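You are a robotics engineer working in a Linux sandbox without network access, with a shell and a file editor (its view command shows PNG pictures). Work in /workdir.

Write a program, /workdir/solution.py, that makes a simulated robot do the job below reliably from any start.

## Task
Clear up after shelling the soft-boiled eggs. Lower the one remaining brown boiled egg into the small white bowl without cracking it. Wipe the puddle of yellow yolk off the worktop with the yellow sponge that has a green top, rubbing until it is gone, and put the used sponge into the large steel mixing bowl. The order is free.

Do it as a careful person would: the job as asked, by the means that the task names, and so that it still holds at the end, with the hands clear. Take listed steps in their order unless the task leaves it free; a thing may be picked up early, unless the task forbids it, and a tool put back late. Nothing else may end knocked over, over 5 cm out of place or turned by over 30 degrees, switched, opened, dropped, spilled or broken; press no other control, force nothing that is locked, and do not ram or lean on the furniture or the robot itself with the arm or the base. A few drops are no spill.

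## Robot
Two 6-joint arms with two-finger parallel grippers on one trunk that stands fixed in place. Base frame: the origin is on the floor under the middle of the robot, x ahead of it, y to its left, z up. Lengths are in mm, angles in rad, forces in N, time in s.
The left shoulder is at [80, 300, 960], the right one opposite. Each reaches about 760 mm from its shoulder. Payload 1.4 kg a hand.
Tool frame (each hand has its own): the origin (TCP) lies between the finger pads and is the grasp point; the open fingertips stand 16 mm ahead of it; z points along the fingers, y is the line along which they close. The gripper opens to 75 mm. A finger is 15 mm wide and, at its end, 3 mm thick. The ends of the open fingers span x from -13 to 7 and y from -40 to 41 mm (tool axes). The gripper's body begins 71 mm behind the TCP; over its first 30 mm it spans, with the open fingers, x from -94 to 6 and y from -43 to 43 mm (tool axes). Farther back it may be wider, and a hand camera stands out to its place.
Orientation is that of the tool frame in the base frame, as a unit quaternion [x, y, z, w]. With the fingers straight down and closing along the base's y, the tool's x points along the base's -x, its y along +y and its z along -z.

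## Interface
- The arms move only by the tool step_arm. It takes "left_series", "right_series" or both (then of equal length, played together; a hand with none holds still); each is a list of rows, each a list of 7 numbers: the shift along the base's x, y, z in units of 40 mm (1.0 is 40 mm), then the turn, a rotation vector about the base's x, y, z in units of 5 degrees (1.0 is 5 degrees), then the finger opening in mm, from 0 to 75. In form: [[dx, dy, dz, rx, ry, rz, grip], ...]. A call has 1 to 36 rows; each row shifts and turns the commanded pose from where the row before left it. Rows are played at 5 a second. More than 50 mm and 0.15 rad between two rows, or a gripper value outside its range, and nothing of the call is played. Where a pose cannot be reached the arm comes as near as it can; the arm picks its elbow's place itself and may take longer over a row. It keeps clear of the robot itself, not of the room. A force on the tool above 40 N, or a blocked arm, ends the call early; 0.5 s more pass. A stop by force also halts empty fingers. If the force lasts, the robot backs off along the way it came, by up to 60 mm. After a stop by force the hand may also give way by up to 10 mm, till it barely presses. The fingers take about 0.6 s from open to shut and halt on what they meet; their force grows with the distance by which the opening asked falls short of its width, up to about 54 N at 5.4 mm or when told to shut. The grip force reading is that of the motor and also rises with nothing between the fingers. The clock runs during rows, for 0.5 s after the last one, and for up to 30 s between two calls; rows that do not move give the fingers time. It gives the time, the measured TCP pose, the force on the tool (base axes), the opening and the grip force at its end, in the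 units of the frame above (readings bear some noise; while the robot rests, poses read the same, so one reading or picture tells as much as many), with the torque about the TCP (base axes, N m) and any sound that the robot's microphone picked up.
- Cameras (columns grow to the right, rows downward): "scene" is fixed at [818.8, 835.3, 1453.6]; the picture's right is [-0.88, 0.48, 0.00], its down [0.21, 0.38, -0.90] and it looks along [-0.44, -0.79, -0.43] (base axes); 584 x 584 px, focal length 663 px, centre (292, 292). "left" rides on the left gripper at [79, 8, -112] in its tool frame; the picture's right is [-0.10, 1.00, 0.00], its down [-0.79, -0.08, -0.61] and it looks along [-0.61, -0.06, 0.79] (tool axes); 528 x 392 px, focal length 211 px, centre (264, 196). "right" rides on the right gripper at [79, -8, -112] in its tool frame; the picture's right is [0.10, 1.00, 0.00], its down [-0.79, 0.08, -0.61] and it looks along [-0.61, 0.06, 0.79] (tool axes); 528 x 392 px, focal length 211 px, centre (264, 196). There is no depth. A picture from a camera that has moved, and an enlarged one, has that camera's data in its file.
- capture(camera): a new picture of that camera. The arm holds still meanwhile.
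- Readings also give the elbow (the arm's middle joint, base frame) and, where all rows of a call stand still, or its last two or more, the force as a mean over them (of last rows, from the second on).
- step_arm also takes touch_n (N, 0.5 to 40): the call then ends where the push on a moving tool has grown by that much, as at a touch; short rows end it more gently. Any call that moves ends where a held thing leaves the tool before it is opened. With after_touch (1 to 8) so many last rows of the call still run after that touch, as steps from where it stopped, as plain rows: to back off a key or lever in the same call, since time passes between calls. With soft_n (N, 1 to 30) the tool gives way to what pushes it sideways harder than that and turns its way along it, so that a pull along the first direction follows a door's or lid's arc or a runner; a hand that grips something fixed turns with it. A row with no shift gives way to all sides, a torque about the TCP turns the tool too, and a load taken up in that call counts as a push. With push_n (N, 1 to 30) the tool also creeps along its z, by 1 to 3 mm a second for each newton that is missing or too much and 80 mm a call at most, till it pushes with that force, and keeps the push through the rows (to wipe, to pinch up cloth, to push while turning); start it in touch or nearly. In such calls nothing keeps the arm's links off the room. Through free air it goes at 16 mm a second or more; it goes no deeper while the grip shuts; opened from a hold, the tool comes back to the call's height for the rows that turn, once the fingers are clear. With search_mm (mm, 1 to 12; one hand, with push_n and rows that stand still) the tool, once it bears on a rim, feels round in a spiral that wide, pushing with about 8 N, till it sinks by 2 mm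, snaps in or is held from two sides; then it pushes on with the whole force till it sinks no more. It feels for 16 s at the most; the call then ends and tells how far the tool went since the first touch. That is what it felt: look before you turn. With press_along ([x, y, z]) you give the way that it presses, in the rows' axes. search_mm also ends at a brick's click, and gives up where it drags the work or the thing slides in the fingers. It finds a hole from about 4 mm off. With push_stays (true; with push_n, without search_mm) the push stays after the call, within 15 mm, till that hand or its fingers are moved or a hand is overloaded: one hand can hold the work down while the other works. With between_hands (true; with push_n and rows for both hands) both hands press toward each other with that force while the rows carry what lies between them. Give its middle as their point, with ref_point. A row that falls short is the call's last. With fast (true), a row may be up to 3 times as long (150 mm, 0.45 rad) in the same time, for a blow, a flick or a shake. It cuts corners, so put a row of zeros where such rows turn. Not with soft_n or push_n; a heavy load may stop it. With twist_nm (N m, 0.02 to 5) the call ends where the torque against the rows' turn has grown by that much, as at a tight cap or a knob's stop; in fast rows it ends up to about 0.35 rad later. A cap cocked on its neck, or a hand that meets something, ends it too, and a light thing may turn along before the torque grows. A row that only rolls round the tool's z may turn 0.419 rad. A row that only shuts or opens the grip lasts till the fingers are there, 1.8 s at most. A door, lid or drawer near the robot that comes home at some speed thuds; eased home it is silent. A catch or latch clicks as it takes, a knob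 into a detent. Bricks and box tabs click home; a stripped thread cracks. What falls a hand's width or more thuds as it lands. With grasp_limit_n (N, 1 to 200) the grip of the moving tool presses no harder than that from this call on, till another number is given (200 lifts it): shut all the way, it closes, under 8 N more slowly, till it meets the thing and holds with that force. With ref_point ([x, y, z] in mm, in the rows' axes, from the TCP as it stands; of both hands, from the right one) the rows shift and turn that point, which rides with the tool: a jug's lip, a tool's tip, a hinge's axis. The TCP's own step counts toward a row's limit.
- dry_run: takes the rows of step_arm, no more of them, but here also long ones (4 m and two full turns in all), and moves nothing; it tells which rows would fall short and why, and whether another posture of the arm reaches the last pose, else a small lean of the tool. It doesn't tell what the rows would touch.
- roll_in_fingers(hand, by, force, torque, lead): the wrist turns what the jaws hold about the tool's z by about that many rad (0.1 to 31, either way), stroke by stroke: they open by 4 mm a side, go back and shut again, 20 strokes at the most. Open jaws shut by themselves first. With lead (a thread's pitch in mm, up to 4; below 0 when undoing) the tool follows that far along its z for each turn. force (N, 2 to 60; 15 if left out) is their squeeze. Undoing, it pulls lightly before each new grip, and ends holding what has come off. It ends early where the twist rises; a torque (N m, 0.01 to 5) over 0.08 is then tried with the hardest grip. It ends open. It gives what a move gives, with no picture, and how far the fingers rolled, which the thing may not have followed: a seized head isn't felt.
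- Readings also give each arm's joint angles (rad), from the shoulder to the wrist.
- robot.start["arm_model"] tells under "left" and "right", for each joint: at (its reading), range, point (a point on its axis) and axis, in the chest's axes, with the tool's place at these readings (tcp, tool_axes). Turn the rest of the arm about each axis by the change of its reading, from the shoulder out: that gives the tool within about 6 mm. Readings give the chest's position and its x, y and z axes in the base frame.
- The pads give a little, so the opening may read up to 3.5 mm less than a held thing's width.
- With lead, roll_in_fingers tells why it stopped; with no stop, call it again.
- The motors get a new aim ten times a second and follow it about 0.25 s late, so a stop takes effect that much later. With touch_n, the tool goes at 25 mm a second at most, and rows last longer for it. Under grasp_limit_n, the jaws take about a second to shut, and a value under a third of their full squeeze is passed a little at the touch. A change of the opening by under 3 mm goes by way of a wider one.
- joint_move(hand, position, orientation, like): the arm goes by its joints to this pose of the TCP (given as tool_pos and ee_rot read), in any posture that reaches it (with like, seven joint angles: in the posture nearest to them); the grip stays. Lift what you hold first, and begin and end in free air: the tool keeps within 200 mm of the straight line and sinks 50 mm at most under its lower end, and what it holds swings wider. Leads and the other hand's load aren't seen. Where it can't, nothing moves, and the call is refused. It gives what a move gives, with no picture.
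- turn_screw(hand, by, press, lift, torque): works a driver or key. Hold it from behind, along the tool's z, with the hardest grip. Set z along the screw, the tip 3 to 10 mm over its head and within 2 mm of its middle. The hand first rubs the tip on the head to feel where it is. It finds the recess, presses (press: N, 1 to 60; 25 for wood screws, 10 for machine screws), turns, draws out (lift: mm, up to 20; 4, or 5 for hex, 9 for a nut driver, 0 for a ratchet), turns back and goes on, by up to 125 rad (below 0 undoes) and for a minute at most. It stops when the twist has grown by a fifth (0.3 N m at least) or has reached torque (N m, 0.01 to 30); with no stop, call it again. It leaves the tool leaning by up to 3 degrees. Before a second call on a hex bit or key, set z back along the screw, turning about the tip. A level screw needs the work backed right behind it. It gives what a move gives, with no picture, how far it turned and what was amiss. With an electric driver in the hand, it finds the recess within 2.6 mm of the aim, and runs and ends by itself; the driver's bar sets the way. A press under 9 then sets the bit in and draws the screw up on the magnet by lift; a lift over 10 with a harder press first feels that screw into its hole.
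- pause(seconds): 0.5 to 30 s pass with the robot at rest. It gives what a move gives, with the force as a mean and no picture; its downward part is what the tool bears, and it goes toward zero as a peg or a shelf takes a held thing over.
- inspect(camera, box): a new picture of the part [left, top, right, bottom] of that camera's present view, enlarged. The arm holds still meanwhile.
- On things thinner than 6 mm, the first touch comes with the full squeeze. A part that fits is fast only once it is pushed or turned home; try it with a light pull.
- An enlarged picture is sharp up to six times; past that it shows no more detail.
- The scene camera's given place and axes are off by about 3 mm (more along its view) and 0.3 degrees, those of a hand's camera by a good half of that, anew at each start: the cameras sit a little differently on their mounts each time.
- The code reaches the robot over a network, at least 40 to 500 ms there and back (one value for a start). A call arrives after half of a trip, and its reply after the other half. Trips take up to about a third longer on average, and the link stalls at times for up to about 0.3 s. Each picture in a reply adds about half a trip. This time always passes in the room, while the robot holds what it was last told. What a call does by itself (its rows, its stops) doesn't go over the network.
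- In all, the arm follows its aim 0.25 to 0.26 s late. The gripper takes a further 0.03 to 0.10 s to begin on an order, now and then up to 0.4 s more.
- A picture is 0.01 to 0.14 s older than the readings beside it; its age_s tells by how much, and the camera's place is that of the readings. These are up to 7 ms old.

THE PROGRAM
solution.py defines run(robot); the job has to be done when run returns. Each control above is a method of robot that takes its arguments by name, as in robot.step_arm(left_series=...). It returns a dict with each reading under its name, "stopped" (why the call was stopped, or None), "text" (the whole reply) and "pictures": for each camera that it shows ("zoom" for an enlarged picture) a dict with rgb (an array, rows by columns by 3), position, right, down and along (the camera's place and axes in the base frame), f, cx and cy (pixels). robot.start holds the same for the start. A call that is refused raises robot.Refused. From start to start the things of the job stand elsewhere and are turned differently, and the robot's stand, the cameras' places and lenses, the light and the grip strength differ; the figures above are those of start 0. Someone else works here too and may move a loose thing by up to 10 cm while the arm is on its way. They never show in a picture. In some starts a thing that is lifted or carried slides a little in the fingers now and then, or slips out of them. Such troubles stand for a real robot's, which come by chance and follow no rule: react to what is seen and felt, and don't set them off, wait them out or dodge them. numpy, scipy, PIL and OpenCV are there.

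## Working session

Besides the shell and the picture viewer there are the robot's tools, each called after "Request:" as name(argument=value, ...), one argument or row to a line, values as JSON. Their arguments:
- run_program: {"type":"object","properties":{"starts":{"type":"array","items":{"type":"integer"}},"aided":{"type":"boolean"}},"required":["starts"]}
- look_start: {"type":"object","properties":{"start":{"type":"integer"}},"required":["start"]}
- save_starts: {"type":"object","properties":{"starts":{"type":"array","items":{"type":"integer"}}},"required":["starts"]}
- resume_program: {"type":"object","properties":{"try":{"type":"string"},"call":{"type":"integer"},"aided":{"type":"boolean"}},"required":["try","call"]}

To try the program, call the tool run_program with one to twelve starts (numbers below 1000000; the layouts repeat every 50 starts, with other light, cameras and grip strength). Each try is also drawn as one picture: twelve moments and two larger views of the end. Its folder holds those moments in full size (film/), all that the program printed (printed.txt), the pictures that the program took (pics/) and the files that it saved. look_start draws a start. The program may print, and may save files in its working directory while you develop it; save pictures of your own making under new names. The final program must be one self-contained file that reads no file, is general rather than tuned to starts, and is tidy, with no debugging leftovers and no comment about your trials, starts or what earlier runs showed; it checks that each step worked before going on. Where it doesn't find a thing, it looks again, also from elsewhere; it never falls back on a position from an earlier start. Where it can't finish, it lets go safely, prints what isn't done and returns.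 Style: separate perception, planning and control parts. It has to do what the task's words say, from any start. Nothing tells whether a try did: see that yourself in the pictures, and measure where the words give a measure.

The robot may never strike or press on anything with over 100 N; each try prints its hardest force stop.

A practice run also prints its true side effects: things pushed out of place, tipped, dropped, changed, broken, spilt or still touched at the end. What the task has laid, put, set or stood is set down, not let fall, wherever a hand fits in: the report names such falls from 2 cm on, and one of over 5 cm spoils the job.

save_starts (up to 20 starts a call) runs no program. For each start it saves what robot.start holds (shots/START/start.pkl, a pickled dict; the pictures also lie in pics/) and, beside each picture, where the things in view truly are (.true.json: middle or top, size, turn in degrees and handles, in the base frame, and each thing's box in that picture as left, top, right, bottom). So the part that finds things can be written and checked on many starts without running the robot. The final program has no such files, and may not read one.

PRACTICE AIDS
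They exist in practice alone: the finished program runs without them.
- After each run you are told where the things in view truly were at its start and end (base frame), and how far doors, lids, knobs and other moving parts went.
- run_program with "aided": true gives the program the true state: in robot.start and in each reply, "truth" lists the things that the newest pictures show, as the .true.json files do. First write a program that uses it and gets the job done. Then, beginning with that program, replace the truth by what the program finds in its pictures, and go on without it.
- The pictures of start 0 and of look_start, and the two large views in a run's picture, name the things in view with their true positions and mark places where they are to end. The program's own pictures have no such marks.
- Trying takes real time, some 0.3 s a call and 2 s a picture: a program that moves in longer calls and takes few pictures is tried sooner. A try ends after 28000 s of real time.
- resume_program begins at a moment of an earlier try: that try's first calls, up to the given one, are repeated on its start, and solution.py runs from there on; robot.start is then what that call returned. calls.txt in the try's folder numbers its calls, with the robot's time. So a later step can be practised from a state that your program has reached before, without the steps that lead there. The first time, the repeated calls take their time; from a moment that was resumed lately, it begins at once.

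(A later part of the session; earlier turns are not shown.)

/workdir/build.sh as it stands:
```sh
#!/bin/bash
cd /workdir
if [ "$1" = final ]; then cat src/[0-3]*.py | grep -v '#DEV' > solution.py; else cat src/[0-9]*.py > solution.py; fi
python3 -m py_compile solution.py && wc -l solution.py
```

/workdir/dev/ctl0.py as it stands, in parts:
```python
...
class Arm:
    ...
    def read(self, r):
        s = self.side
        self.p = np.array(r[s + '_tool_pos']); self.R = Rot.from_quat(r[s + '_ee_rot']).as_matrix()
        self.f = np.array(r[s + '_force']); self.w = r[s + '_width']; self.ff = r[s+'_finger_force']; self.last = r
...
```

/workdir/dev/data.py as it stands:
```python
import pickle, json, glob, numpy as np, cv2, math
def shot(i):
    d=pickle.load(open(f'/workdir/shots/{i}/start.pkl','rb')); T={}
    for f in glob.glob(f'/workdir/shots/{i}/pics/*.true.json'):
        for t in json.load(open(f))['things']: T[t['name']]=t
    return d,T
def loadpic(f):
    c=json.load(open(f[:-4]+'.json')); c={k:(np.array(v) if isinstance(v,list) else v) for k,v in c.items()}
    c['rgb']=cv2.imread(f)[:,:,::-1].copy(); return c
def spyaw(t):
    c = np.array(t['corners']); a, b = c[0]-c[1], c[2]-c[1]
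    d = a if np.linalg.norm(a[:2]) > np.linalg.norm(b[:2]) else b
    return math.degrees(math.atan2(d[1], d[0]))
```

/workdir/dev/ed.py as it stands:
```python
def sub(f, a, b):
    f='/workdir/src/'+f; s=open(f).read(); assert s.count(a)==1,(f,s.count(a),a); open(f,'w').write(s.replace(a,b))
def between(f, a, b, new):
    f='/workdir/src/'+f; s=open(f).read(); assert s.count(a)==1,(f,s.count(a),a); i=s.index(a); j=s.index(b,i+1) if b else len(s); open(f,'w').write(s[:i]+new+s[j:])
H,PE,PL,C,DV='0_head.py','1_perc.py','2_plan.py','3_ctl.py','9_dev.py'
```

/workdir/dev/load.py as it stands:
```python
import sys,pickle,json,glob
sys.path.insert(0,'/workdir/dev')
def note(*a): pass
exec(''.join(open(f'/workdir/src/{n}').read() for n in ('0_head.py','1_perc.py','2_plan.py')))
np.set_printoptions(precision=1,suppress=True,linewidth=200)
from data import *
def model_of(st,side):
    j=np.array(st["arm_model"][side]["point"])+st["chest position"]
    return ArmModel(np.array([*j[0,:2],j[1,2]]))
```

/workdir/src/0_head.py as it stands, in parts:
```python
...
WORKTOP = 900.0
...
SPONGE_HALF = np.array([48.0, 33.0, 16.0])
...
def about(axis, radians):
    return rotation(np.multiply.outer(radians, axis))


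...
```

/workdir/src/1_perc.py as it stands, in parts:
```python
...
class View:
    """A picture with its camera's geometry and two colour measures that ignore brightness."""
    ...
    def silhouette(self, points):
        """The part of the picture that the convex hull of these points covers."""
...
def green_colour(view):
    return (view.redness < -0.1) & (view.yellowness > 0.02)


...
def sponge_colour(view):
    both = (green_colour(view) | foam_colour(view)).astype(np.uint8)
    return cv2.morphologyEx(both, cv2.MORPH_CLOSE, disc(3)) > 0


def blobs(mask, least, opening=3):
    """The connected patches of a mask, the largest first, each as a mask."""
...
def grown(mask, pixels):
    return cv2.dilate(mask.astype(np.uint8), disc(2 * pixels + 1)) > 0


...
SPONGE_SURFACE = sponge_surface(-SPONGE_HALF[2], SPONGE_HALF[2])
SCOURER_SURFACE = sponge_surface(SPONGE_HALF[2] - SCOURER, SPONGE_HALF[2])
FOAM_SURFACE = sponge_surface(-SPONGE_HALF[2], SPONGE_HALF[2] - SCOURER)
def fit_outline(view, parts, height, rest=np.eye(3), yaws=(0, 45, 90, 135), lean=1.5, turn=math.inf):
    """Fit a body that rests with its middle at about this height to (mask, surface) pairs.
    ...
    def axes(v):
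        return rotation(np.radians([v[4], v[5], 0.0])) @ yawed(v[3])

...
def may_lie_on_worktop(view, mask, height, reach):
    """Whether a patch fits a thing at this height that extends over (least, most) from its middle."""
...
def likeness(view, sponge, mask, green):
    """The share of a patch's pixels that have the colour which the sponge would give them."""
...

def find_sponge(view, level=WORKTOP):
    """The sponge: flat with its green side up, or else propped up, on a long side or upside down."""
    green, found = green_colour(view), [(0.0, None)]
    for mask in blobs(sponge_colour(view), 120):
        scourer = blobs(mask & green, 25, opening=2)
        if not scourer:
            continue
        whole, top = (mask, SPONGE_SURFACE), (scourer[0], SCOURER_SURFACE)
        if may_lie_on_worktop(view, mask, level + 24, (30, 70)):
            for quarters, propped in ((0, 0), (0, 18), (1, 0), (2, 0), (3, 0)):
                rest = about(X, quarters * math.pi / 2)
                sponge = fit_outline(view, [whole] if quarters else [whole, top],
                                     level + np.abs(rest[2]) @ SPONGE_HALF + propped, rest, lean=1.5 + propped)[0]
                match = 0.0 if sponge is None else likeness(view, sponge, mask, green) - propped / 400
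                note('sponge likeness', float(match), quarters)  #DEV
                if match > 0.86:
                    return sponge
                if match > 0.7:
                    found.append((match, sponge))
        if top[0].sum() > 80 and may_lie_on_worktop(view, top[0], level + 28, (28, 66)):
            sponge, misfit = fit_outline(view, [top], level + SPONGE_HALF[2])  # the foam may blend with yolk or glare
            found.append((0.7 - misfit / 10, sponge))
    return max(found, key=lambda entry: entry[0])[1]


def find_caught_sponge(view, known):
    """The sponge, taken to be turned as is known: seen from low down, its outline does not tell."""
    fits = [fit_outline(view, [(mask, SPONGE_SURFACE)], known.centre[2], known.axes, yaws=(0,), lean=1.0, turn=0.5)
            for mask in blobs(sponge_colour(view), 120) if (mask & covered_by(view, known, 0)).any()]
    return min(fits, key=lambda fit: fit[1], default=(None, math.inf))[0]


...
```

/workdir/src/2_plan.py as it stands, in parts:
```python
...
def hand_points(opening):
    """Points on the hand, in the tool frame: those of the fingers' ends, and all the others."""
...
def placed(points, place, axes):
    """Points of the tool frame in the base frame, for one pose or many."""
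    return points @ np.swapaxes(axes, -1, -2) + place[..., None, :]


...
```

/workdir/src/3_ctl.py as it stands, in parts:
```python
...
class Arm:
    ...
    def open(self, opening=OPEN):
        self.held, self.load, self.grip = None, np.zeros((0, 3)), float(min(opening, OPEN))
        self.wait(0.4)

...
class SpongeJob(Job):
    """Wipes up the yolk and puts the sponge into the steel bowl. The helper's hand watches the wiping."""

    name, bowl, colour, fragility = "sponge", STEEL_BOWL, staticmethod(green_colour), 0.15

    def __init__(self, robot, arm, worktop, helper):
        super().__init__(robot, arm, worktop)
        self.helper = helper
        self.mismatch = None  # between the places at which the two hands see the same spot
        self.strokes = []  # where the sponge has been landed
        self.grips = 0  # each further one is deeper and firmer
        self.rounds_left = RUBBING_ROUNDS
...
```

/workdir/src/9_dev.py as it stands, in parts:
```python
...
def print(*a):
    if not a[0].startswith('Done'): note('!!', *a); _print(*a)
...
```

View /workdir/m.png

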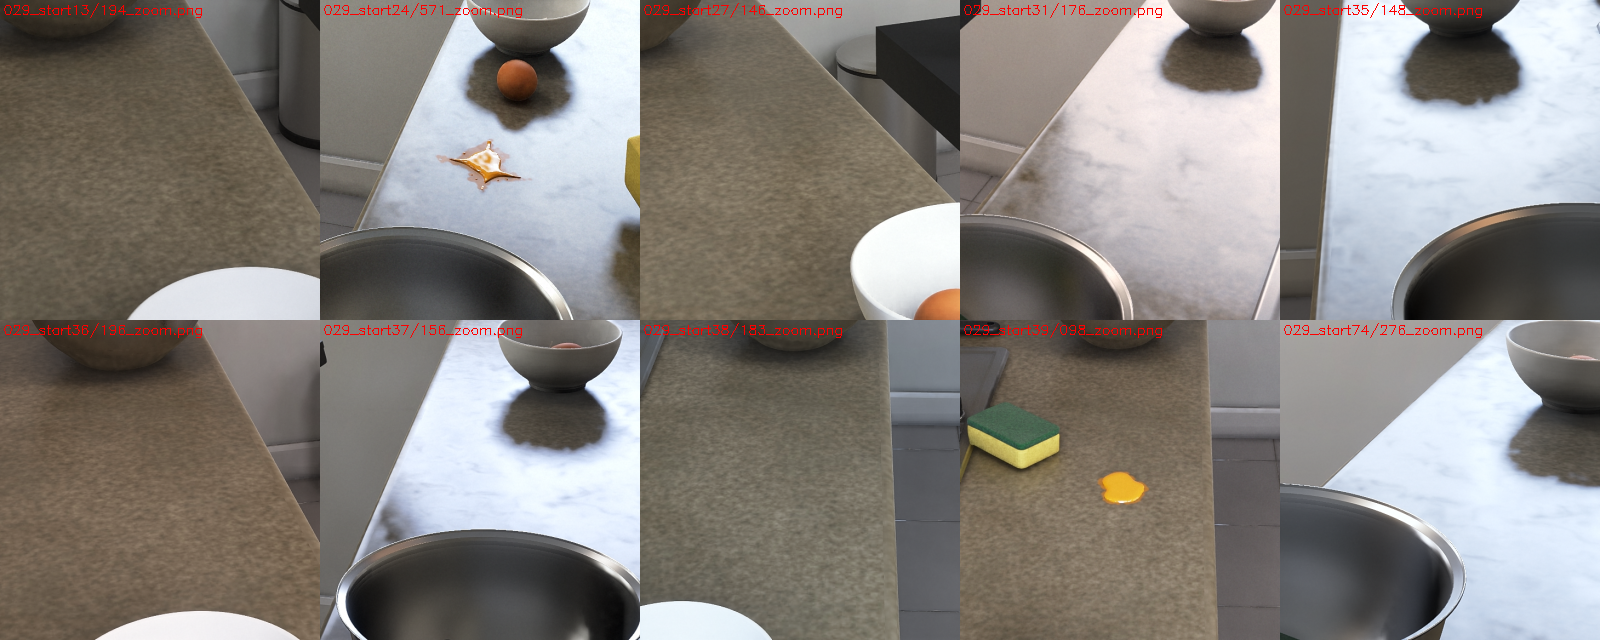

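View /workdir/m2.png

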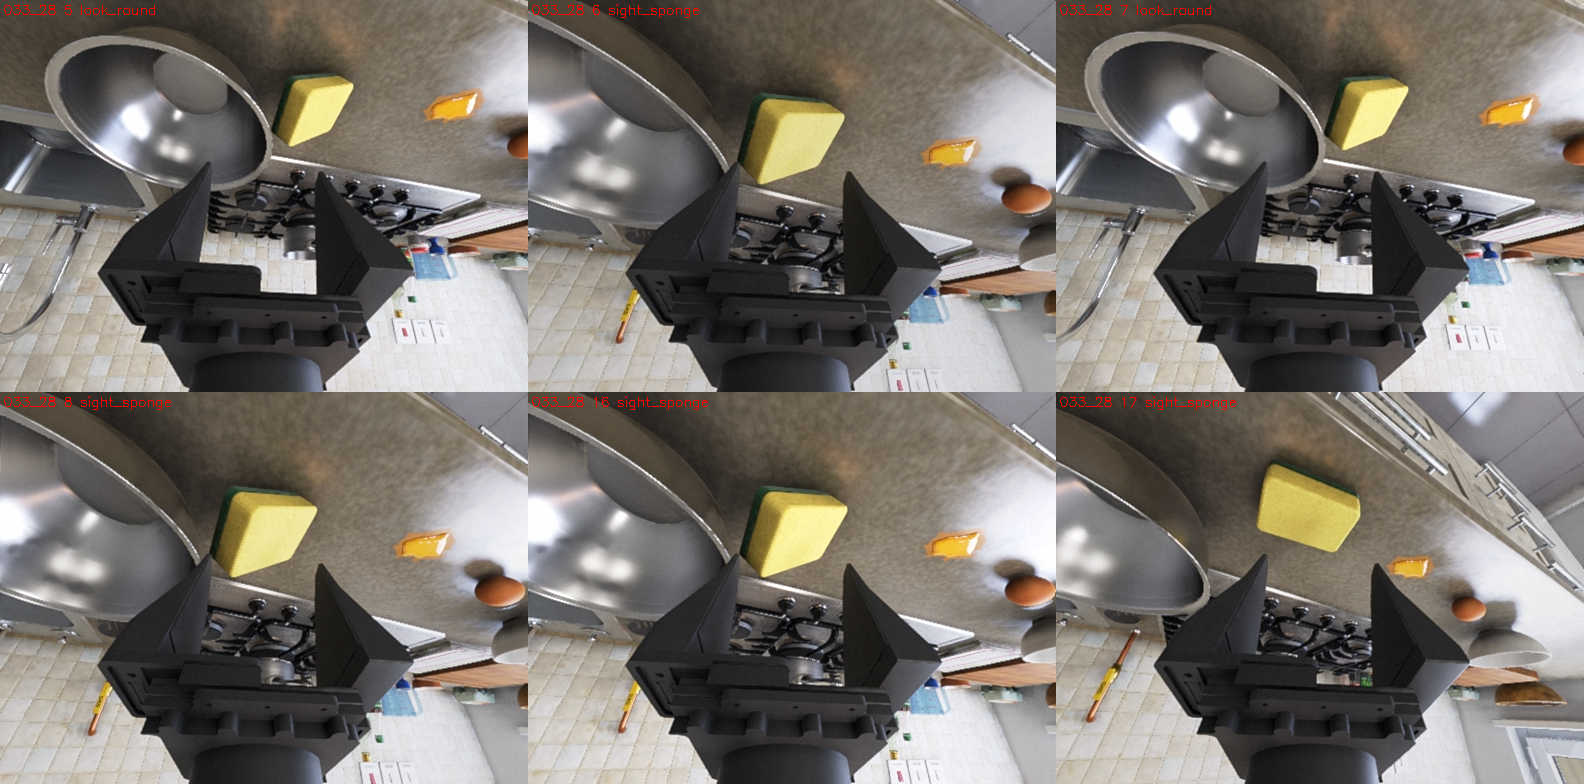

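```bash
cd /workdir && cat > /tmp/e.py <<'EOF'
exec(open('/workdir/dev/ed.py').read())
sub(C,'staticmethod(green_colour), 0.15','staticmethod(sponge_colour), 0.15')
between(PE,'def find_sponge(view','def find_caught_sponge','''def find_sponge(view, level=WORKTOP):
    """The sponge: flat with its green side up, or else propped up, upside down, on a side or on an end."""
    green, found = green_colour(view), [(0.0, None)]
    for mask in blobs(sponge_colour(view), 120):
        scourer = blobs(mask & green, 25, opening=2)
        if not scourer:
            continue
        whole, top = (mask, SPONGE_SURFACE), (scourer[0], SCOURER_SURFACE)
        if may_lie_on_worktop(view, mask, level + 24, (30, 70)):
            for axis, quarters, propped in ((X, 0, 0), (X, 0, 18), (X, 2, 0), (X, 1, 0), (X, 3, 0), (Y, 1, 0), (Y, 3, 0)):
                rest = about(axis, quarters * math.pi / 2)
                sponge = fit_outline(view, [whole] if quarters else [whole, top],
                                     level + np.abs(rest[2]) @ SPONGE_HALF + propped, rest, lean=1.5 + propped)[0]
                match = 0.0 if sponge is None else likeness(view, sponge, mask, green) - propped / 400
                note('sponge likeness', float(match), quarters)  #DEV
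                if match > 0.86:
                    return sponge
                if match > 0.7:
                    found.append((match, sponge))
        if top[0].sum() > 80 and may_lie_on_worktop(view, top[0], level + 28, (28, 66)):
            sponge, misfit = fit_outline(view, [top], level + SPONGE_HALF[2])  # the foam may blend with yolk or glare
            found.append((0.7 - misfit / 10, sponge))
    return max(found, key=lambda entry: entry[0])[1]


''')
EOF
python3 /tmp/e.py; cat dev/st.py; cat dev/force_exp.py
cat > /tmp/t.py <<'EOF'
exec(open('/workdir/dev/load.py').read())
def note(*a): print('   ',*a)
for i in (5,6,8,16,17):
    v=pickle.load(open(f'/workdir/runs/033_start28/view{i:02d}.pkl','rb')); view=View(v)
    view.clear &= ~grown(view.silhouette(placed(np.vstack(hand_points(v['width'])),*v['pose'])),6)
    s=find_sponge(view,v['level']); print(i, s and (s.centre, s.axes[2]), v['truth']['sponge']['centre'])
EOF
python3 /tmp/t.py
```

```text
import sys; MODE=sys.argv[1]; RUNS=sys.argv[2:]; sys.argv[1]='none'
exec(open('/workdir/dev/bt4.py').read())
def old(view, level=WORKTOP):
    height = level + SPONGE_HALF[2]
    fits = [fit_outline(view, [(mask, SCOURER_SURFACE)], height, lean=1.5) for mask in blobs(green_colour(view), 80) if may_lie_on_worktop(view, mask, height + 12, (28, 66))]
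    return min(fits, key=lambda fit: fit[1], default=(None, math.inf))[0]
fm=lambda s,t:'--' if s is None else '%d,%d,%d;%d'%(*np.round(s.centre-t['centre']),round(wrap(s.yaw-spyaw(t),180)))+('' if s.axes[2,2]>.9 else f' UP{s.axes[2,2]:.0f}')
if MODE=='scene':
    out=[]
    for i in range(40):
        st,T=shot(i); v=View(st['pictures']['scene']); s=find_sponge(v)
        out.append(f"{i}:{max(LAST[1:],default=0):.2f} {fm(s,T['sponge'])}")
    print(' | '.join(out))
else:
  for d in sorted(sum((glob.glob(f'runs/{r}') for r in RUNS),[])):
    out=[]
    for f in sorted(glob.glob(d+'/view*.pkl')):
        p=pickle.load(open(f,'rb'))
        if p['side']!='right' or p['held'] or p['tag'] not in('hover','sight_sponge','look_round') or len(out)>5: continue
        v,_=mkview(p); t=p['truth']['sponge']; s=find_sponge(v)
        out.append(f"{max(LAST[1:],default=0):.2f} {fm(s,t)} ({fm(old(v),t)})")
    print(d[5:],' | '.join(out))
_run = run
def run(robot):
    import zlib
    rec = Recorder(robot); worktop = Worktop()
    e = TRUTH['boiled egg']['centre']; mode = {(460, 87): 'side', (510, 137): 'side2', (460, 187): 'side2'}[(e[0], e[1])]
    egg = EggJob(rec, Arm(rec, "left"), worktop); job = SpongeJob(rec, Arm(rec, "right"), worktop, helper=egg); arm = job.arm
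    view = View(robot.start["pictures"]["scene"]); worktop.egg = find_egg(view)
    for j in (egg, job): j.note_bowl(view); j.get_ready()
    if mode == 'back':
        def fail(self, opening):
            self.sight_bowl(); raise Setback('forced')
        Job.go_over_bowl = fail; globals()['ATTEMPTS'] = 2; job.rounds_left = 0
        egg.carry_out(); job.carry_out(); return
    job.grips = 2; job.pick_up(); job.grips = 0
    spot = worktop.yolk + np.array([25, -125, 0]); place, axes = job.flat_pose(spot, 70); c = place + axes @ arm.held.centre
    R = about(yawed(arm.model.bearing(worktop.yolk))[:, 0], np.radians(72 if mode == 'side' else -92))
    arm.travel(worktop, (place, axes)); arm.follow([(c + R @ (place - c), R @ axes)]); arm.shift(-UP * 52); arm.open(); arm.shift(UP * 90); arm.taken_at = None
    job.park(); job.carry_out(); note('RESULT', job.wiped, job.done)
    sponge likeness 0.0 0
    sponge likeness 0.32476190476190475 0
    sponge likeness 0.7855493998153278 2
    sponge likeness 0.2867209865668355 1
    sponge likeness 0.6458929751156133 3
    sponge likeness 0.0 1
    sponge likeness 0.0 3
5 (array([ 498.7, -165. ,  924.7]), array([-0.,  0., -1.])) [471.0, -179.0, 946.0]
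    sponge likeness 0.0 0
    sponge likeness 0.0 0
    sponge likeness 0.6812004530011325 2
    sponge likeness 0.6628125840279645 1
    sponge likeness 0.2003226673837053 3
    sponge likeness 0.7031667839549613 1
    sponge likeness 0.22885292047853625 3
6 (array([ 471.2, -181.2,  946.7]), array([-1.,  0.,  0.])) [471.0, -179.0, 946.0]
    sponge likeness 0.0 0
    sponge likeness 0.0 0
    sponge likeness 0.6818816303740927 2
    sponge likeness 0.6588344617018452 1
    sponge likeness 0.20483207221558475 3
    sponge likeness 0.23589601769911506 1
    sponge likeness 0.7010508849557522 3
8 (array([ 471.4, -181.3,  946.4]), array([ 1. , -0. ,  0.1])) [471.0, -179.0, 946.0]
    sponge likeness 0.0 0
    sponge likeness 0.0 0
    sponge likeness 0.7462897526501767 2
    sponge likeness 0.0 1
    sponge likeness 0.0 3
    sponge likeness 0.7136344799005387 1
    sponge likeness 0.2190910346732974 3
16 (array([ 495.3, -172.9,  932.1]), array([ 0.,  0., -1.])) [471.0, -179.0, 946.0]
    sponge likeness 0.0 0
    sponge likeness 0.0 0
    sponge likeness 0.9422026699029126 2
17 (array([ 435.2, -147.3,  918.7]), array([ 0., -0., -1.])) [433.0, -155.0, 916.0]
```

```bash
cd /workdir && cat > /tmp/t.py <<'EOF'
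exec(open('/workdir/dev/load.py').read())
v=pickle.load(open(f'/workdir/runs/033_start28/view06.pkl','rb')); view=View(v)
print(v['truth']['sponge'], view.origin)
view.clear &= ~grown(view.silhouette(placed(np.vstack(hand_points(v['width'])),*v['pose'])),6)
s=find_sponge(view,v['level']); print(s)
im=view.rgb.copy(); im2=im.copy()
for surf,c in((SCOURER_SURFACE,(255,0,0)),(FOAM_SURFACE,(0,0,255))):
    m=view.silhouette(surf@s.axes.T+s.centre).astype(np.uint8); cv2.drawContours(im,cv2.findContours(m,0,1)[0],-1,c,1)
im2[sponge_colour(view)]=(255,255,0); im2[green_colour(view)]=(0,255,0)
cv2.imwrite('/workdir/m.png',cv2.resize(np.hstack([a[60:220,180:360,::-1] for a in (view.rgb,im,im2)]),None,fx=3,fy=3))
EOF
python3 /tmp/t.py
```

```text
{'name': 'sponge', 'centre': [471.0, -179.0, 946.0], 'corners': [[505.0, -137.0, 935.0], [448.0, -137.0, 919.0], [436.0, -220.0, 958.0], [493.0, -220.0, 975.0]], 'top_z': 993.0} [ 344.1 -221.5 1106. ]
Thing(centre=array([ 471.2, -181.2,  946.7]), axes=array([[ 0. , -0.5,  0.8],
       [ 0. ,  0.8,  0.5],
       [-1. ,  0. ,  0. ]]))
```

View /workdir/m.png

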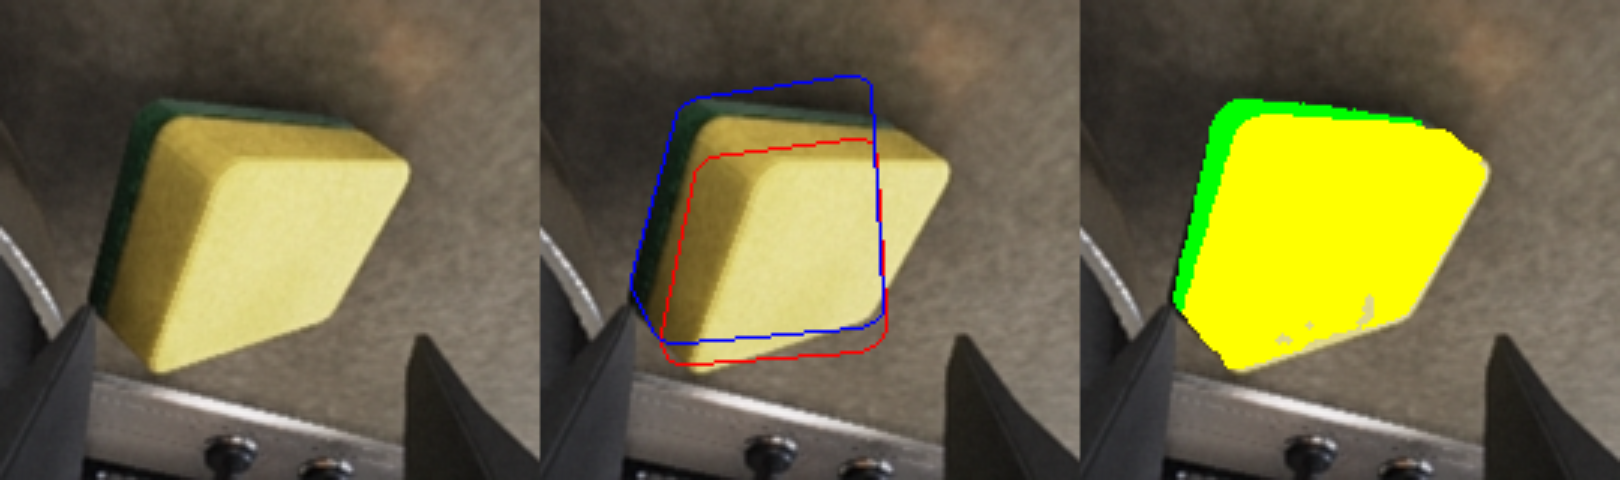

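```bash
cd /workdir && cat > /tmp/e.py <<'EOF'
exec(open('/workdir/dev/ed.py').read())
sub(PE,'''            for axis, quarters, propped in ((X, 0, 0), (X, 0, 18), (X, 2, 0), (X, 1, 0), (X, 3, 0), (Y, 1, 0), (Y, 3, 0)):
                rest = about(axis, quarters * math.pi / 2)''','''            for quarters, propped in ((0, 0), (0, 18), (1, 0), (2, 0), (3, 0), (2, 18)):
                rest = about(X, quarters * math.pi / 2)''')
sub(PE,'or else propped up, upside down, on a side or on an end.','or else propped up, on a long side or upside down.')
EOF
python3 /tmp/e.py
cat > /tmp/t.py <<'EOF'
exec(open('/workdir/dev/load.py').read())
def note(*a): print('   %.2f'%a[1],end='')
for i in (5,6,8,16,17):
    v=pickle.load(open(f'/workdir/runs/033_start28/view{i:02d}.pkl','rb')); view=View(v)
    view.clear &= ~grown(view.silhouette(placed(np.vstack(hand_points(v['width'])),*v['pose'])),6)
    s=find_sponge(view,v['level']); print(' ',i, s and (s.centre, s.axes[2]), v['truth']['sponge']['centre'])
EOF
python3 /tmp/t.py; python3 dev/st.py scene; ./build.sh
```

```text
   0.00   0.32   0.29   0.79   0.65   0.87  5 (array([ 479.6, -169.5,  942.7]), array([-0.6,  0.3, -0.7])) [471.0, -179.0, 946.0]
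   0.00   0.00   0.66   0.68   0.20   0.90  6 (array([ 476.2, -171.5,  945.9]), array([-0.6,  0.3, -0.7])) [471.0, -179.0, 946.0]
   0.00   0.00   0.66   0.68   0.20   0.90  8 (array([ 476.3, -171.4,  946.1]), array([-0.6,  0.3, -0.7])) [471.0, -179.0, 946.0]
   0.00   0.00   0.00   0.75   0.00   0.90  16 (array([ 476.2, -171.5,  946.7]), array([-0.6,  0.3, -0.7])) [471.0, -179.0, 946.0]
   0.00   0.00   0.79   0.94  17 (array([ 435.2, -147.3,  918.7]), array([ 0., -0., -1.])) [433.0, -155.0, 916.0]
0:0.90 -5,-2,-2;3 | 1:0.91 9,-10,-3;2 | 2:0.91 1,-2,0;0 | 3:0.88 0,-5,1;4 | 4:2.00 -7,21,-12;6 | 5:0.87 -2,15,-8;1 | 6:0.92 -1,-10,-1;1 | 7:0.87 0,-6,-2;-3 | 8:0.89 1,-8,-3;-1 | 9:0.88 -4,7,-1;-4 | 10:0.91 6,-6,-3;2 | 11:2.00 4,12,-8;-13 | 12:0.91 -5,-15,0;-2 | 13:0.90 -2,-1,1;1 | 14:0.89 -1,7,-2;-5 | 15:0.90 1,1,1;0 | 16:0.89 -8,-4,-2;0 | 17:0.86 2,-1,-6;0 | 18:0.88 0,-2,-3;2 | 19:0.91 0,2,-4;-2 | 20:0.87 4,4,-1;-6 | 21:2.00 -8,4,-7;1 | 22:0.87 -11,5,-6;3 | 23:2.00 4,13,-4;2 | 24:2.00 0,4,-8;-5 | 25:0.88 4,-14,-2;1 | 26:0.88 3,14,-2;-4 | 27:0.89 5,1,-4;-2 | 28:0.91 -4,-2,-3;-1 | 29:0.87 -12,16,-9;1 | 30:2.00 32,-68,20;-71 | 31:0.86 -5,16,-4;-6 | 32:0.91 3,-6,0;2 | 33:0.91 -1,-3,0;0 | 34:0.88 0,5,-5;-3 | 35:2.00 8,10,-10;-2 | 36:0.89 -7,-20,-4;3 | 37:2.00 0,0,-3;11 | 38:0.91 6,-11,0;2 | 39:2.00 -2,18,1;-6
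1780 solution.py
```

Request:
run_program(
  starts=[24,124,63,50,51,52,53,54,55,56,57,58],
  aided=true,
)

```text
start 24: the program ran to its end; ended at 541 s after 232 calls; force stops 0; side effects: none; picture: runs/034_start24/film.png
truly, at the start (base frame, mm): boiled egg middle [560.0, 187.0, 920.0], turned -70.0 degrees; cereal bowl middle [551.0, 319.0, 934.0], turned 96.0 degrees; sponge middle [684.0, -62.0, 921.0]; steel mixing bowl middle [556.0, -344.0, 950.0], turned 23.0 degrees
truly, at the end (base frame, mm): boiled egg middle [546.0, 326.0, 928.0], turned -48.0 degrees; cereal bowl middle [551.0, 319.0, 934.0], turned 96.0 degrees; sponge middle [552.0, -346.0, 925.0]; steel mixing bowl middle [556.0, -344.0, 950.0], turned 23.0 degrees
truly, parts that move: back left burner knob turns from 0 (shut) to 150 (open) degrees: 0 at the start, 0 to 0 on the way, 0 at the end; front left burner knob turns from 0 (shut) to 150 (open) degrees: 0 at the start, 0 to 0 on the way, 0 at the end; middle burner knob turns from 0 (shut) to 150 (open) degrees: 0 at the start, 0 to 0 on the way, 0 at the end; front right burner knob turns from 0 (shut) to 150 (open) degrees: 0 at the start, 0 to 0 on the way, 0 at the end; back right burner knob turns from 0 (shut) to 150 (open) degrees: 0 at the start, 0 to 0 on the way, 0 at the end; top wide unit pan drawer slides from 0 (shut) to 660 (open) mm: 0 at the start, 0 to 0 on the way, 0 at the end; second narrow unit drawer slides from 0 (shut) to 660 (open) mm: 0 at the start, 0 to 0 on the way, 0 at the end
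Setback: the fingers do not come to rest round the egg
RESULT True True True

start 124: the program ran to its end; ended at 553 s after 230 calls; force stops 0; side effects: none; picture: runs/034_start124/film.png
truly, at the start (base frame, mm): boiled egg middle [560.0, 187.0, 920.0], turned -70.0 degrees; cereal bowl middle [551.0, 319.0, 934.0], turned 96.0 degrees; sponge middle [684.0, -62.0, 921.0]; steel mixing bowl middle [556.0, -344.0, 950.0], turned 23.0 degrees
truly, at the end (base frame, mm): boiled egg middle [554.0, 314.0, 928.0], turned 137.0 degrees; cereal bowl middle [551.0, 319.0, 934.0], turned 96.0 degrees; sponge middle [551.0, -348.0, 925.0]; steel mixing bowl middle [556.0, -344.0, 950.0], turned 23.0 degrees
truly, parts that move: back left burner knob turns from 0 (shut) to 150 (open) degrees: 0 at the start, 0 to 0 on the way, 0 at the end; front left burner knob turns from 0 (shut) to 150 (open) degrees: 0 at the start, 0 to 0 on the way, 0 at the end; middle burner knob turns from 0 (shut) to 150 (open) degrees: 0 at the start, 0 to 0 on the way, 0 at the end; front right burner knob turns from 0 (shut) to 150 (open) degrees: 0 at the start, 0 to 0 on the way, 0 at the end; back right burner knob turns from 0 (shut) to 150 (open) degrees: 0 at the start, 0 to 0 on the way, 0 at the end; top wide unit pan drawer slides from 0 (shut) to 660 (open) mm: 0 at the start, 0 to 0 on the way, 0 at the end; top narrow unit drawer slides from 0 (shut) to 660 (open) mm: 0 at the start, 0 to 0 on the way, 0 at the end; second narrow unit drawer slides from 0 (shut) to 660 (open) mm: 0 at the start, 0 to 0 on the way, 0 at the end
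RESULT True True True

start 63: the program ran to its end; ended at 375 s after 158 calls; force stops 0; side effects: none; picture: runs/034_start63/film.png
truly, at the start (base frame, mm): boiled egg middle [460.0, 237.0, 920.0], turned -70.0 degrees; cereal bowl middle [469.0, 421.0, 934.0], turned -165.0 degrees; sponge middle [581.0, 11.0, 916.0]; steel mixing bowl middle [486.0, -224.0, 950.0], turned -8.0 degrees; back left burner knob middle [669.0, 197.0, 916.0], turned to 0.0 degrees (shut 0.0, open 150.0); front left burner knob middle [669.0, 131.0, 916.0], turned to 0.0 degrees (shut 0.0, open 150.0); middle burner knob middle [669.0, 65.0, 916.0], turned to 0.0 degrees (shut 0.0, open 150.0)
truly, at the end (base frame, mm): boiled egg middle [482.0, 427.0, 928.0], turned 3.0 degrees; cereal bowl middle [469.0, 421.0, 934.0], turned -165.0 degrees; sponge middle [484.0, -227.0, 925.0]; steel mixing bowl middle [486.0, -224.0, 950.0], turned -8.0 degrees; back left burner knob middle [669.0, 197.0, 916.0], turned to 0.0 degrees (shut 0.0, open 150.0)
truly, parts that move: back left burner knob turns from 0 (shut) to 150 (open) degrees: 0 at the start, 0 to 0 on the way, 0 at the end; front left burner knob turns from 0 (shut) to 150 (open) degrees: 0 at the start, 0 to 0 on the way, 0 at the end; middle burner knob turns from 0 (shut) to 150 (open) degrees: 0 at the start, 0 to 0 on the way, 0 at the end; front right burner knob turns from 0 (shut) to 150 (open) degrees: 0 at the start, 0 to 0 on the way, 0 at the end; back right burner knob turns from 0 (shut) to 150 (open) degrees: 0 at the start, 0 to 0 on the way, 0 at the end; top narrow unit drawer slides from 0 (shut) to 660 (open) mm: 0 at the start, 0 to 0 on the way, 0 at the end; top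 wide unit pan drawer slides from 0 (shut) to 660 (open) mm: 0 at the start, 0 to 0 on the way, 0 at the end
RESULT True True True

start 50: the program ran to its end; ended at 293 s after 127 calls; force stops 0; side effects: none; picture: runs/034_start50/film.png
truly, at the start (base frame, mm): boiled egg middle [460.0, 237.0, 920.0], turned -70.0 degrees; cereal bowl middle [526.0, 393.0, 934.0], turned -59.0 degrees; sponge middle [472.0, -70.0, 916.0]; steel mixing bowl middle [452.0, -288.0, 950.0], turned 115.0 degrees; back left burner knob middle [669.0, 197.0, 916.0], turned to 0.0 degrees (shut 0.0, open 150.0); front left burner knob middle [669.0, 131.0, 916.0], turned to 0.0 degrees (shut 0.0, open 150.0); middle burner knob middle [669.0, 65.0, 916.0], turned to 0.0 degrees (shut 0.0, open 150.0)
truly, at the end (base frame, mm): boiled egg middle [533.0, 396.0, 928.0], turned 10.0 degrees; cereal bowl middle [526.0, 393.0, 934.0], turned -59.0 degrees; sponge middle [473.0, -355.0, 924.0]; steel mixing bowl middle [473.0, -351.0, 950.0], turned 114.0 degrees; back left burner knob middle [669.0, 197.0, 916.0], turned to 0.0 degrees (shut 0.0, open 150.0)
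truly, parts that move: back left burner knob turns from 0 (shut) to 150 (open) degrees: 0 at the start, 0 to 0 on the way, 0 at the end; front left burner knob turns from 0 (shut) to 150 (open) degrees: 0 at the start, 0 to 0 on the way, 0 at the end; middle burner knob turns from 0 (shut) to 150 (open) degrees: 0 at the start, 0 to 0 on the way, 0 at the end; front right burner knob turns from 0 (shut) to 150 (open) degrees: 0 at the start, 0 to 0 on the way, 0 at the end; back right burner knob turns from 0 (shut) to 150 (open) degrees: 0 at the start, 0 to 0 on the way, 0 at the end; top wide unit pan drawer slides from 0 (shut) to 660 (open) mm: 0 at the start, 0 to 0 on the way, 0 at the end
RESULT True True True

start 51: the program ran to its end; ended at 290 s after 125 calls; force stops 0; side effects: none; picture: runs/034_start51/film.png
truly, at the start (base frame, mm): boiled egg middle [560.0, 187.0, 920.0], turned -70.0 degrees; cereal bowl middle [609.0, 382.0, 934.0], turned 4.0 degrees; sponge middle [608.0, -102.0, 916.0]; steel mixing bowl middle [560.0, -372.0, 950.0], turned -60.0 degrees; back left burner knob middle [769.0, 147.0, 916.0], turned to 0.0 degrees (shut 0.0, open 150.0); front left burner knob middle [769.0, 81.0, 916.0], turned to 0.0 degrees (shut 0.0, open 150.0); top narrow unit drawer middle [790.0, 475.0, 778.0], slid to 0.0 (shut 0.0, open 660.0)
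truly, at the end (base frame, mm): boiled egg middle [621.0, 385.0, 928.0], turned -2.0 degrees; cereal bowl middle [609.0, 382.0, 934.0], turned 4.0 degrees; sponge middle [556.0, -374.0, 925.0]; steel mixing bowl middle [560.0, -372.0, 950.0], turned -60.0 degrees
truly, parts that move: back left burner knob turns from 0 (shut) to 150 (open) degrees: 0 at the start, 0 to 0 on the way, 0 at the end; front left burner knob turns from 0 (shut) to 150 (open) degrees: 0 at the start, 0 to 0 on the way, 0 at the end; top narrow unit drawer slides from 0 (shut) to 660 (open) mm: 0 at the start, 0 to 0 on the way, 0 at the end; middle burner knob turns from 0 (shut) to 150 (open) degrees: 0 at the start, 0 to 0 on the way, 0 at the end; front right burner knob turns from 0 (shut) to 150 (open) degrees: 0 at the start, 0 to 0 on the way, 0 at the end; back right burner knob turns from 0 (shut) to 150 (open) degrees: 0 at the start, 0 to 0 on the way, 0 at the end; top wide unit pan drawer slides from 0 (shut) to 660 (open) mm: 0 at the start, 0 to 0 on the way, 0 at the end; second narrow unit drawer slides from 0 (shut) to 660 (open) mm: 0 at the start, 0 to 0 on the way, 0 at the end
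RESULT True True True

start 52: the program ran to its end; ended at 370 s after 157 calls; force stops 0; side effects: none; picture: runs/034_start52/film.png
truly, at the start (base frame, mm): boiled egg middle [660.0, 187.0, 920.0], turned -70.0 degrees; cereal bowl middle [685.0, 425.0, 934.0], turned 9.0 degrees; sponge middle [764.0, -26.0, 916.0]; steel mixing bowl middle [668.0, -393.0, 950.0], turned 104.0 degrees
truly, at the end (base frame, mm): boiled egg middle [695.0, 427.0, 928.0], turned -9.0 degrees; cereal bowl middle [685.0, 425.0, 934.0], turned 8.0 degrees; sponge middle [678.0, -398.0, 927.0]; steel mixing bowl middle [669.0, -393.0, 950.0], turned 104.0 degrees
truly, parts that move: back left burner knob turns from 0 (shut) to 150 (open) degrees: 0 at the start, 0 to 0 on the way, 0 at the end; front left burner knob turns from 0 (shut) to 150 (open) degrees: 0 at the start, 0 to 0 on the way, 0 at the end; middle burner knob turns from 0 (shut) to 150 (open) degrees: 0 at the start, 0 to 0 on the way, 0 at the end; front right burner knob turns from 0 (shut) to 150 (open) degrees: 0 at the start, 0 to 0 on the way, 0 at the end; top narrow unit drawer slides from 0 (shut) to 660 (open) mm: 0 at the start, 0 to 0 on the way, 0 at the end; back right burner knob turns from 0 (shut) to 150 (open) degrees: 0 at the start, 0 to 0 on the way, 0 at the end; top wide unit pan drawer slides from 0 (shut) to 660 (open) mm: 0 at the start, 0 to 0 on the way, 0 at the end; second narrow unit drawer slides from 0 (shut) to 660 (open) mm: 0 at the start, 0 to 0 on the way, 0 at the end
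RESULT True True True

start 53: the program ran to its end; ended at 305 s after 132 calls; force stops 0; side effects: none; picture: runs/034_start53/film.png
truly, at the start (base frame, mm): boiled egg middle [460.0, 137.0, 920.0], turned -70.0 degrees; cereal bowl middle [497.0, 347.0, 934.0], turned 81.0 degrees; sponge middle [414.0, -122.0, 916.0]; steel mixing bowl middle [520.0, -311.0, 950.0], turned 7.0 degrees; back right burner knob middle [669.0, -167.0, 916.0], turned to 0.0 degrees (shut 0.0, open 150.0); front right burner knob middle [669.0, -101.0, 916.0], turned to 0.0 degrees (shut 0.0, open 150.0); back left burner knob middle [669.0, 97.0, 916.0], turned to 0.0 degrees (shut 0.0, open 150.0); top narrow unit drawer middle [690.0, 425.0, 778.0], slid to 0.0 (shut 0.0, open 660.0); top wide unit pan drawer middle [686.0, -135.0, 775.0], slid to 0.0 (shut 0.0, open 660.0)
truly, at the end (base frame, mm): boiled egg middle [504.0, 351.0, 928.0], turned -1.0 degrees; cereal bowl middle [497.0, 347.0, 934.0], turned 81.0 degrees; sponge middle [517.0, -309.0, 924.0]; steel mixing bowl middle [520.0, -311.0, 950.0], turned 7.0 degrees
truly, parts that move: back right burner knob turns from 0 (shut) to 150 (open) degrees: 0 at the start, 0 to 0 on the way, 0 at the end; front right burner knob turns from 0 (shut) to 150 (open) degrees: 0 at the start, 0 to 0 on the way, 0 at the end; back left burner knob turns from 0 (shut) to 150 (open) degrees: 0 at the start, 0 to 0 on the way, 0 at the end; top narrow unit drawer slides from 0 (shut) to 660 (open) mm: 0 at the start, 0 to 0 on the way, 0 at the end; top wide unit pan drawer slides from 0 (shut) to 660 (open) mm: 0 at the start, 0 to 0 on the way, 0 at the end; front left burner knob turns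 from 0 (shut) to 150 (open) degrees: 0 at the start, 0 to 0 on the way, 0 at the end; middle burner knob turns from 0 (shut) to 150 (open) degrees: 0 at the start, 0 to 0 on the way, 0 at the end; second narrow unit drawer slides from 0 (shut) to 660 (open) mm: 0 at the start, 0 to 0 on the way, 0 at the end
RESULT True True True

start 54: the program ran to its end; ended at 196 s after 98 calls; force stops 0; side effects: none; picture: runs/034_start54/film.png
truly, at the start (base frame, mm): boiled egg middle [460.0, 187.0, 920.0], turned -70.0 degrees; cereal bowl middle [495.0, 392.0, 934.0], turned -72.0 degrees; sponge middle [543.0, -72.0, 916.0]; steel mixing bowl middle [482.0, -379.0, 950.0], turned 68.0 degrees; back right burner knob middle [669.0, -117.0, 916.0], turned to 0.0 degrees (shut 0.0, open 150.0); back left burner knob middle [669.0, 147.0, 916.0], turned to 0.0 degrees (shut 0.0, open 150.0); front right burner knob middle [669.0, -51.0, 916.0], turned to 0.0 degrees (shut 0.0, open 150.0); front left burner knob middle [669.0, 81.0, 916.0], turned to 0.0 degrees (shut 0.0, open 150.0); top wide unit pan drawer middle [686.0, -85.0, 775.0], slid to 0.0 (shut 0.0, open 660.0); top narrow unit drawer middle [690.0, 475.0, 778.0], slid to 0.0 (shut 0.0, open 660.0)
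truly, at the end (base frame, mm): boiled egg middle [503.0, 397.0, 928.0], turned 2.0 degrees; cereal bowl middle [495.0, 392.0, 934.0], turned -73.0 degrees; sponge middle [481.0, -379.0, 925.0]; steel mixing bowl middle [482.0, -379.0, 950.0], turned 68.0 degrees
truly, parts that move: back right burner knob turns from 0 (shut) to 150 (open) degrees: 0 at the start, 0 to 0 on the way, 0 at the end; back left burner knob turns from 0 (shut) to 150 (open) degrees: 0 at the start, 0 to 0 on the way, 0 at the end; front right burner knob turns from 0 (shut) to 150 (open) degrees: 0 at the start, 0 to 0 on the way, 0 at the end; front left burner knob turns from 0 (shut) to 150 (open) degrees: 0 at the start, 0 to 0 on the way, 0 at the end; top wide unit pan drawer slides from 0 (shut) to 660 (open) mm: 0 at the start, 0 to 0 on the way, 0 at the end; top narrow unit drawer slides from 0 (shut) to 660 (open) mm: 0 at the start, 0 to 0 on the way, 0 at the end; middle burner knob turns from 0 (shut) to 150 (open) degrees: 0 at the start, 0 to 0 on the way, 0 at the end; second narrow unit drawer slides from 0 (shut) to 660 (open) mm: 0 at the start, 0 to 0 on the way, 0 at the end
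RESULT True True True

start 55: the program ran to its end; ended at 237 s after 110 calls; force stops 0; side effects: none; picture: runs/034_start55/film.png
truly, at the start (base frame, mm): boiled egg middle [510.0, 137.0, 920.0], turned -70.0 degrees; cereal bowl middle [553.0, 389.0, 934.0], turned 128.0 degrees; sponge middle [611.0, -117.0, 916.0]; steel mixing bowl middle [545.0, -343.0, 950.0], turned -170.0 degrees; back right burner knob middle [719.0, -167.0, 916.0], turned to 0.0 degrees (shut 0.0, open 150.0)
truly, at the end (base frame, mm): boiled egg middle [562.0, 391.0, 928.0], turned 5.0 degrees; cereal bowl middle [553.0, 389.0, 934.0], turned 128.0 degrees; sponge middle [544.0, -344.0, 924.0]; steel mixing bowl middle [545.0, -343.0, 950.0], turned -171.0 degrees
truly, parts that move: back right burner knob turns from 0 (shut) to 150 (open) degrees: 0 at the start, 0 to 0 on the way, 0 at the end; back left burner knob turns from 0 (shut) to 150 (open) degrees: 0 at the start, 0 to 0 on the way, 0 at the end; front left burner knob turns from 0 (shut) to 150 (open) degrees: 0 at the start, 0 to 0 on the way, 0 at the end; middle burner knob turns from 0 (shut) to 150 (open) degrees: 0 at the start, 0 to 0 on the way, 0 at the end; front right burner knob turns from 0 (shut) to 150 (open) degrees: 0 at the start, 0 to 0 on the way, 0 at the end; top wide unit pan drawer slides from 0 (shut) to 660 (open) mm: 0 at the start, 0 to 0 on the way, 0 at the end; second narrow unit drawer slides from 0 (shut) to 660 (open) mm: 0 at the start, 0 to 0 on the way, 0 at the end
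RESULT True True True

start 56: the program ran to its end; ended at 381 s after 148 calls; force stops 0; side effects: none; picture: runs/034_start56/film.png
truly, at the start (base frame, mm): boiled egg middle [610.0, 137.0, 920.0], turned -70.0 degrees; cereal bowl middle [686.0, 297.0, 934.0], turned 177.0 degrees; sponge middle [726.0, -78.0, 916.0]; steel mixing bowl middle [636.0, -348.0, 950.0], turned -11.0 degrees; back right burner knob middle [819.0, -167.0, 916.0], turned to 0.0 degrees (shut 0.0, open 150.0)
truly, at the end (base frame, mm): boiled egg middle [699.0, 301.0, 928.0], turned -24.0 degrees; cereal bowl middle [682.0, 297.0, 934.0], turned 176.0 degrees; sponge middle [632.0, -349.0, 924.0]; steel mixing bowl middle [636.0, -348.0, 950.0], turned -12.0 degrees
truly, parts that move: back right burner knob turns from 0 (shut) to 150 (open) degrees: 0 at the start, 0 to 0 on the way, 0 at the end; back left burner knob turns from 0 (shut) to 150 (open) degrees: 0 at the start, 0 to 0 on the way, 0 at the end; front left burner knob turns from 0 (shut) to 150 (open) degrees: 0 at the start, 0 to 0 on the way, 0 at the end; middle burner knob turns from 0 (shut) to 150 (open) degrees: 0 at the start, 0 to 0 on the way, 0 at the end; front right burner knob turns from 0 (shut) to 150 (open) degrees: 0 at the start, 0 to 0 on the way, 0 at the end; top narrow unit drawer slides from 0 (shut) to 660 (open) mm: 0 at the start, 0 to 0 on the way, 0 at the end; top wide unit pan drawer slides from 0 (shut) to 660 (open) mm: 0 at the start, 0 to 0 on the way, 0 at the end; second narrow unit drawer slides from 0 (shut) to 660 (open) mm: 0 at the start, 0 to 0 on the way, 0 at the end
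RESULT True True True

start 57: the program ran to its end; ended at 325 s after 137 calls; force stops 0; side effects: none; picture: runs/034_start57/film.png
truly, at the start (base frame, mm): boiled egg middle [560.0, 187.0, 920.0], turned -70.0 degrees; cereal bowl middle [570.0, 439.0, 934.0], turned -26.0 degrees; sponge middle [520.0, -152.0, 916.0]; steel mixing bowl middle [588.0, -400.0, 950.0], turned 109.0 degrees; back left burner knob middle [769.0, 147.0, 916.0], turned to 0.0 degrees (shut 0.0, open 150.0); back right burner knob middle [769.0, -117.0, 916.0], turned to 0.0 degrees (shut 0.0, open 150.0); front left burner knob middle [769.0, 81.0, 916.0], turned to 0.0 degrees (shut 0.0, open 150.0); top narrow unit drawer middle [790.0, 475.0, 778.0], slid to 0.0 (shut 0.0, open 660.0); front right burner knob middle [769.0, -51.0, 916.0], turned to 0.0 degrees (shut 0.0, open 150.0)
truly, at the end (base frame, mm): boiled egg middle [577.0, 442.0, 928.0], turned 6.0 degrees; cereal bowl middle [570.0, 439.0, 934.0], turned -26.0 degrees; sponge middle [585.0, -401.0, 925.0]; steel mixing bowl middle [588.0, -400.0, 950.0], turned 109.0 degrees
truly, parts that move: back left burner knob turns from 0 (shut) to 150 (open) degrees: 0 at the start, 0 to 0 on the way, 0 at the end; back right burner knob turns from 0 (shut) to 150 (open) degrees: 0 at the start, 0 to 0 on the way, 0 at the end; front left burner knob turns from 0 (shut) to 150 (open) degrees: 0 at the start, 0 to 0 on the way, 0 at the end; top narrow unit drawer slides from 0 (shut) to 660 (open) mm: 0 at the start, 0 to 0 on the way, 0 at the end; front right burner knob turns from 0 (shut) to 150 (open) degrees: 0 at the start, 0 to 0 on the way, 0 at the end; middle burner knob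 turns from 0 (shut) to 150 (open) degrees: 0 at the start, 0 to 0 on the way, 0 at the end; top wide unit pan drawer slides from 0 (shut) to 660 (open) mm: 0 at the start, 0 to 0 on the way, 0 at the end
RESULT True True True

start 58: the program ran to its end; ended at 380 s after 157 calls; force stops 0; side effects: none; picture: runs/034_start58/film.png
truly, at the start (base frame, mm): boiled egg middle [610.0, 137.0, 920.0], turned -70.0 degrees; cereal bowl middle [588.0, 308.0, 934.0], turned 103.0 degrees; sponge middle [639.0, -127.0, 916.0]; steel mixing bowl middle [640.0, -361.0, 950.0], turned -133.0 degrees; back right burner knob middle [819.0, -167.0, 916.0], turned to 0.0 degrees (shut 0.0, open 150.0)
truly, at the end (base frame, mm): boiled egg middle [592.0, 311.0, 928.0], turned -25.0 degrees; cereal bowl middle [588.0, 308.0, 934.0], turned 103.0 degrees; sponge middle [634.0, -360.0, 925.0]; steel mixing bowl middle [640.0, -361.0, 950.0], turned -133.0 degrees
truly, parts that move: back right burner knob turns from 0 (shut) to 150 (open) degrees: 0 at the start, 0 to 0 on the way, 0 at the end; back left burner knob turns from 0 (shut) to 150 (open) degrees: 0 at the start, 0 to 0 on the way, 0 at the end; front left burner knob turns from 0 (shut) to 150 (open) degrees: 0 at the start, 0 to 0 on the way, 0 at the end; middle burner knob turns from 0 (shut) to 150 (open) degrees: 0 at the start, 0 to 0 on the way, 0 at the end; front right burner knob turns from 0 (shut) to 150 (open) degrees: 0 at the start, 0 to 0 on the way, 0 at the end; top wide unit pan drawer slides from 0 (shut) to 660 (open) mm: 0 at the start, 0 to 0 on the way, 0 at the end; second narrow unit drawer slides from 0 (shut) to 660 (open) mm: 0 at the start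, 0 to 0 on the way, 0 at the end
RESULT True True True
```

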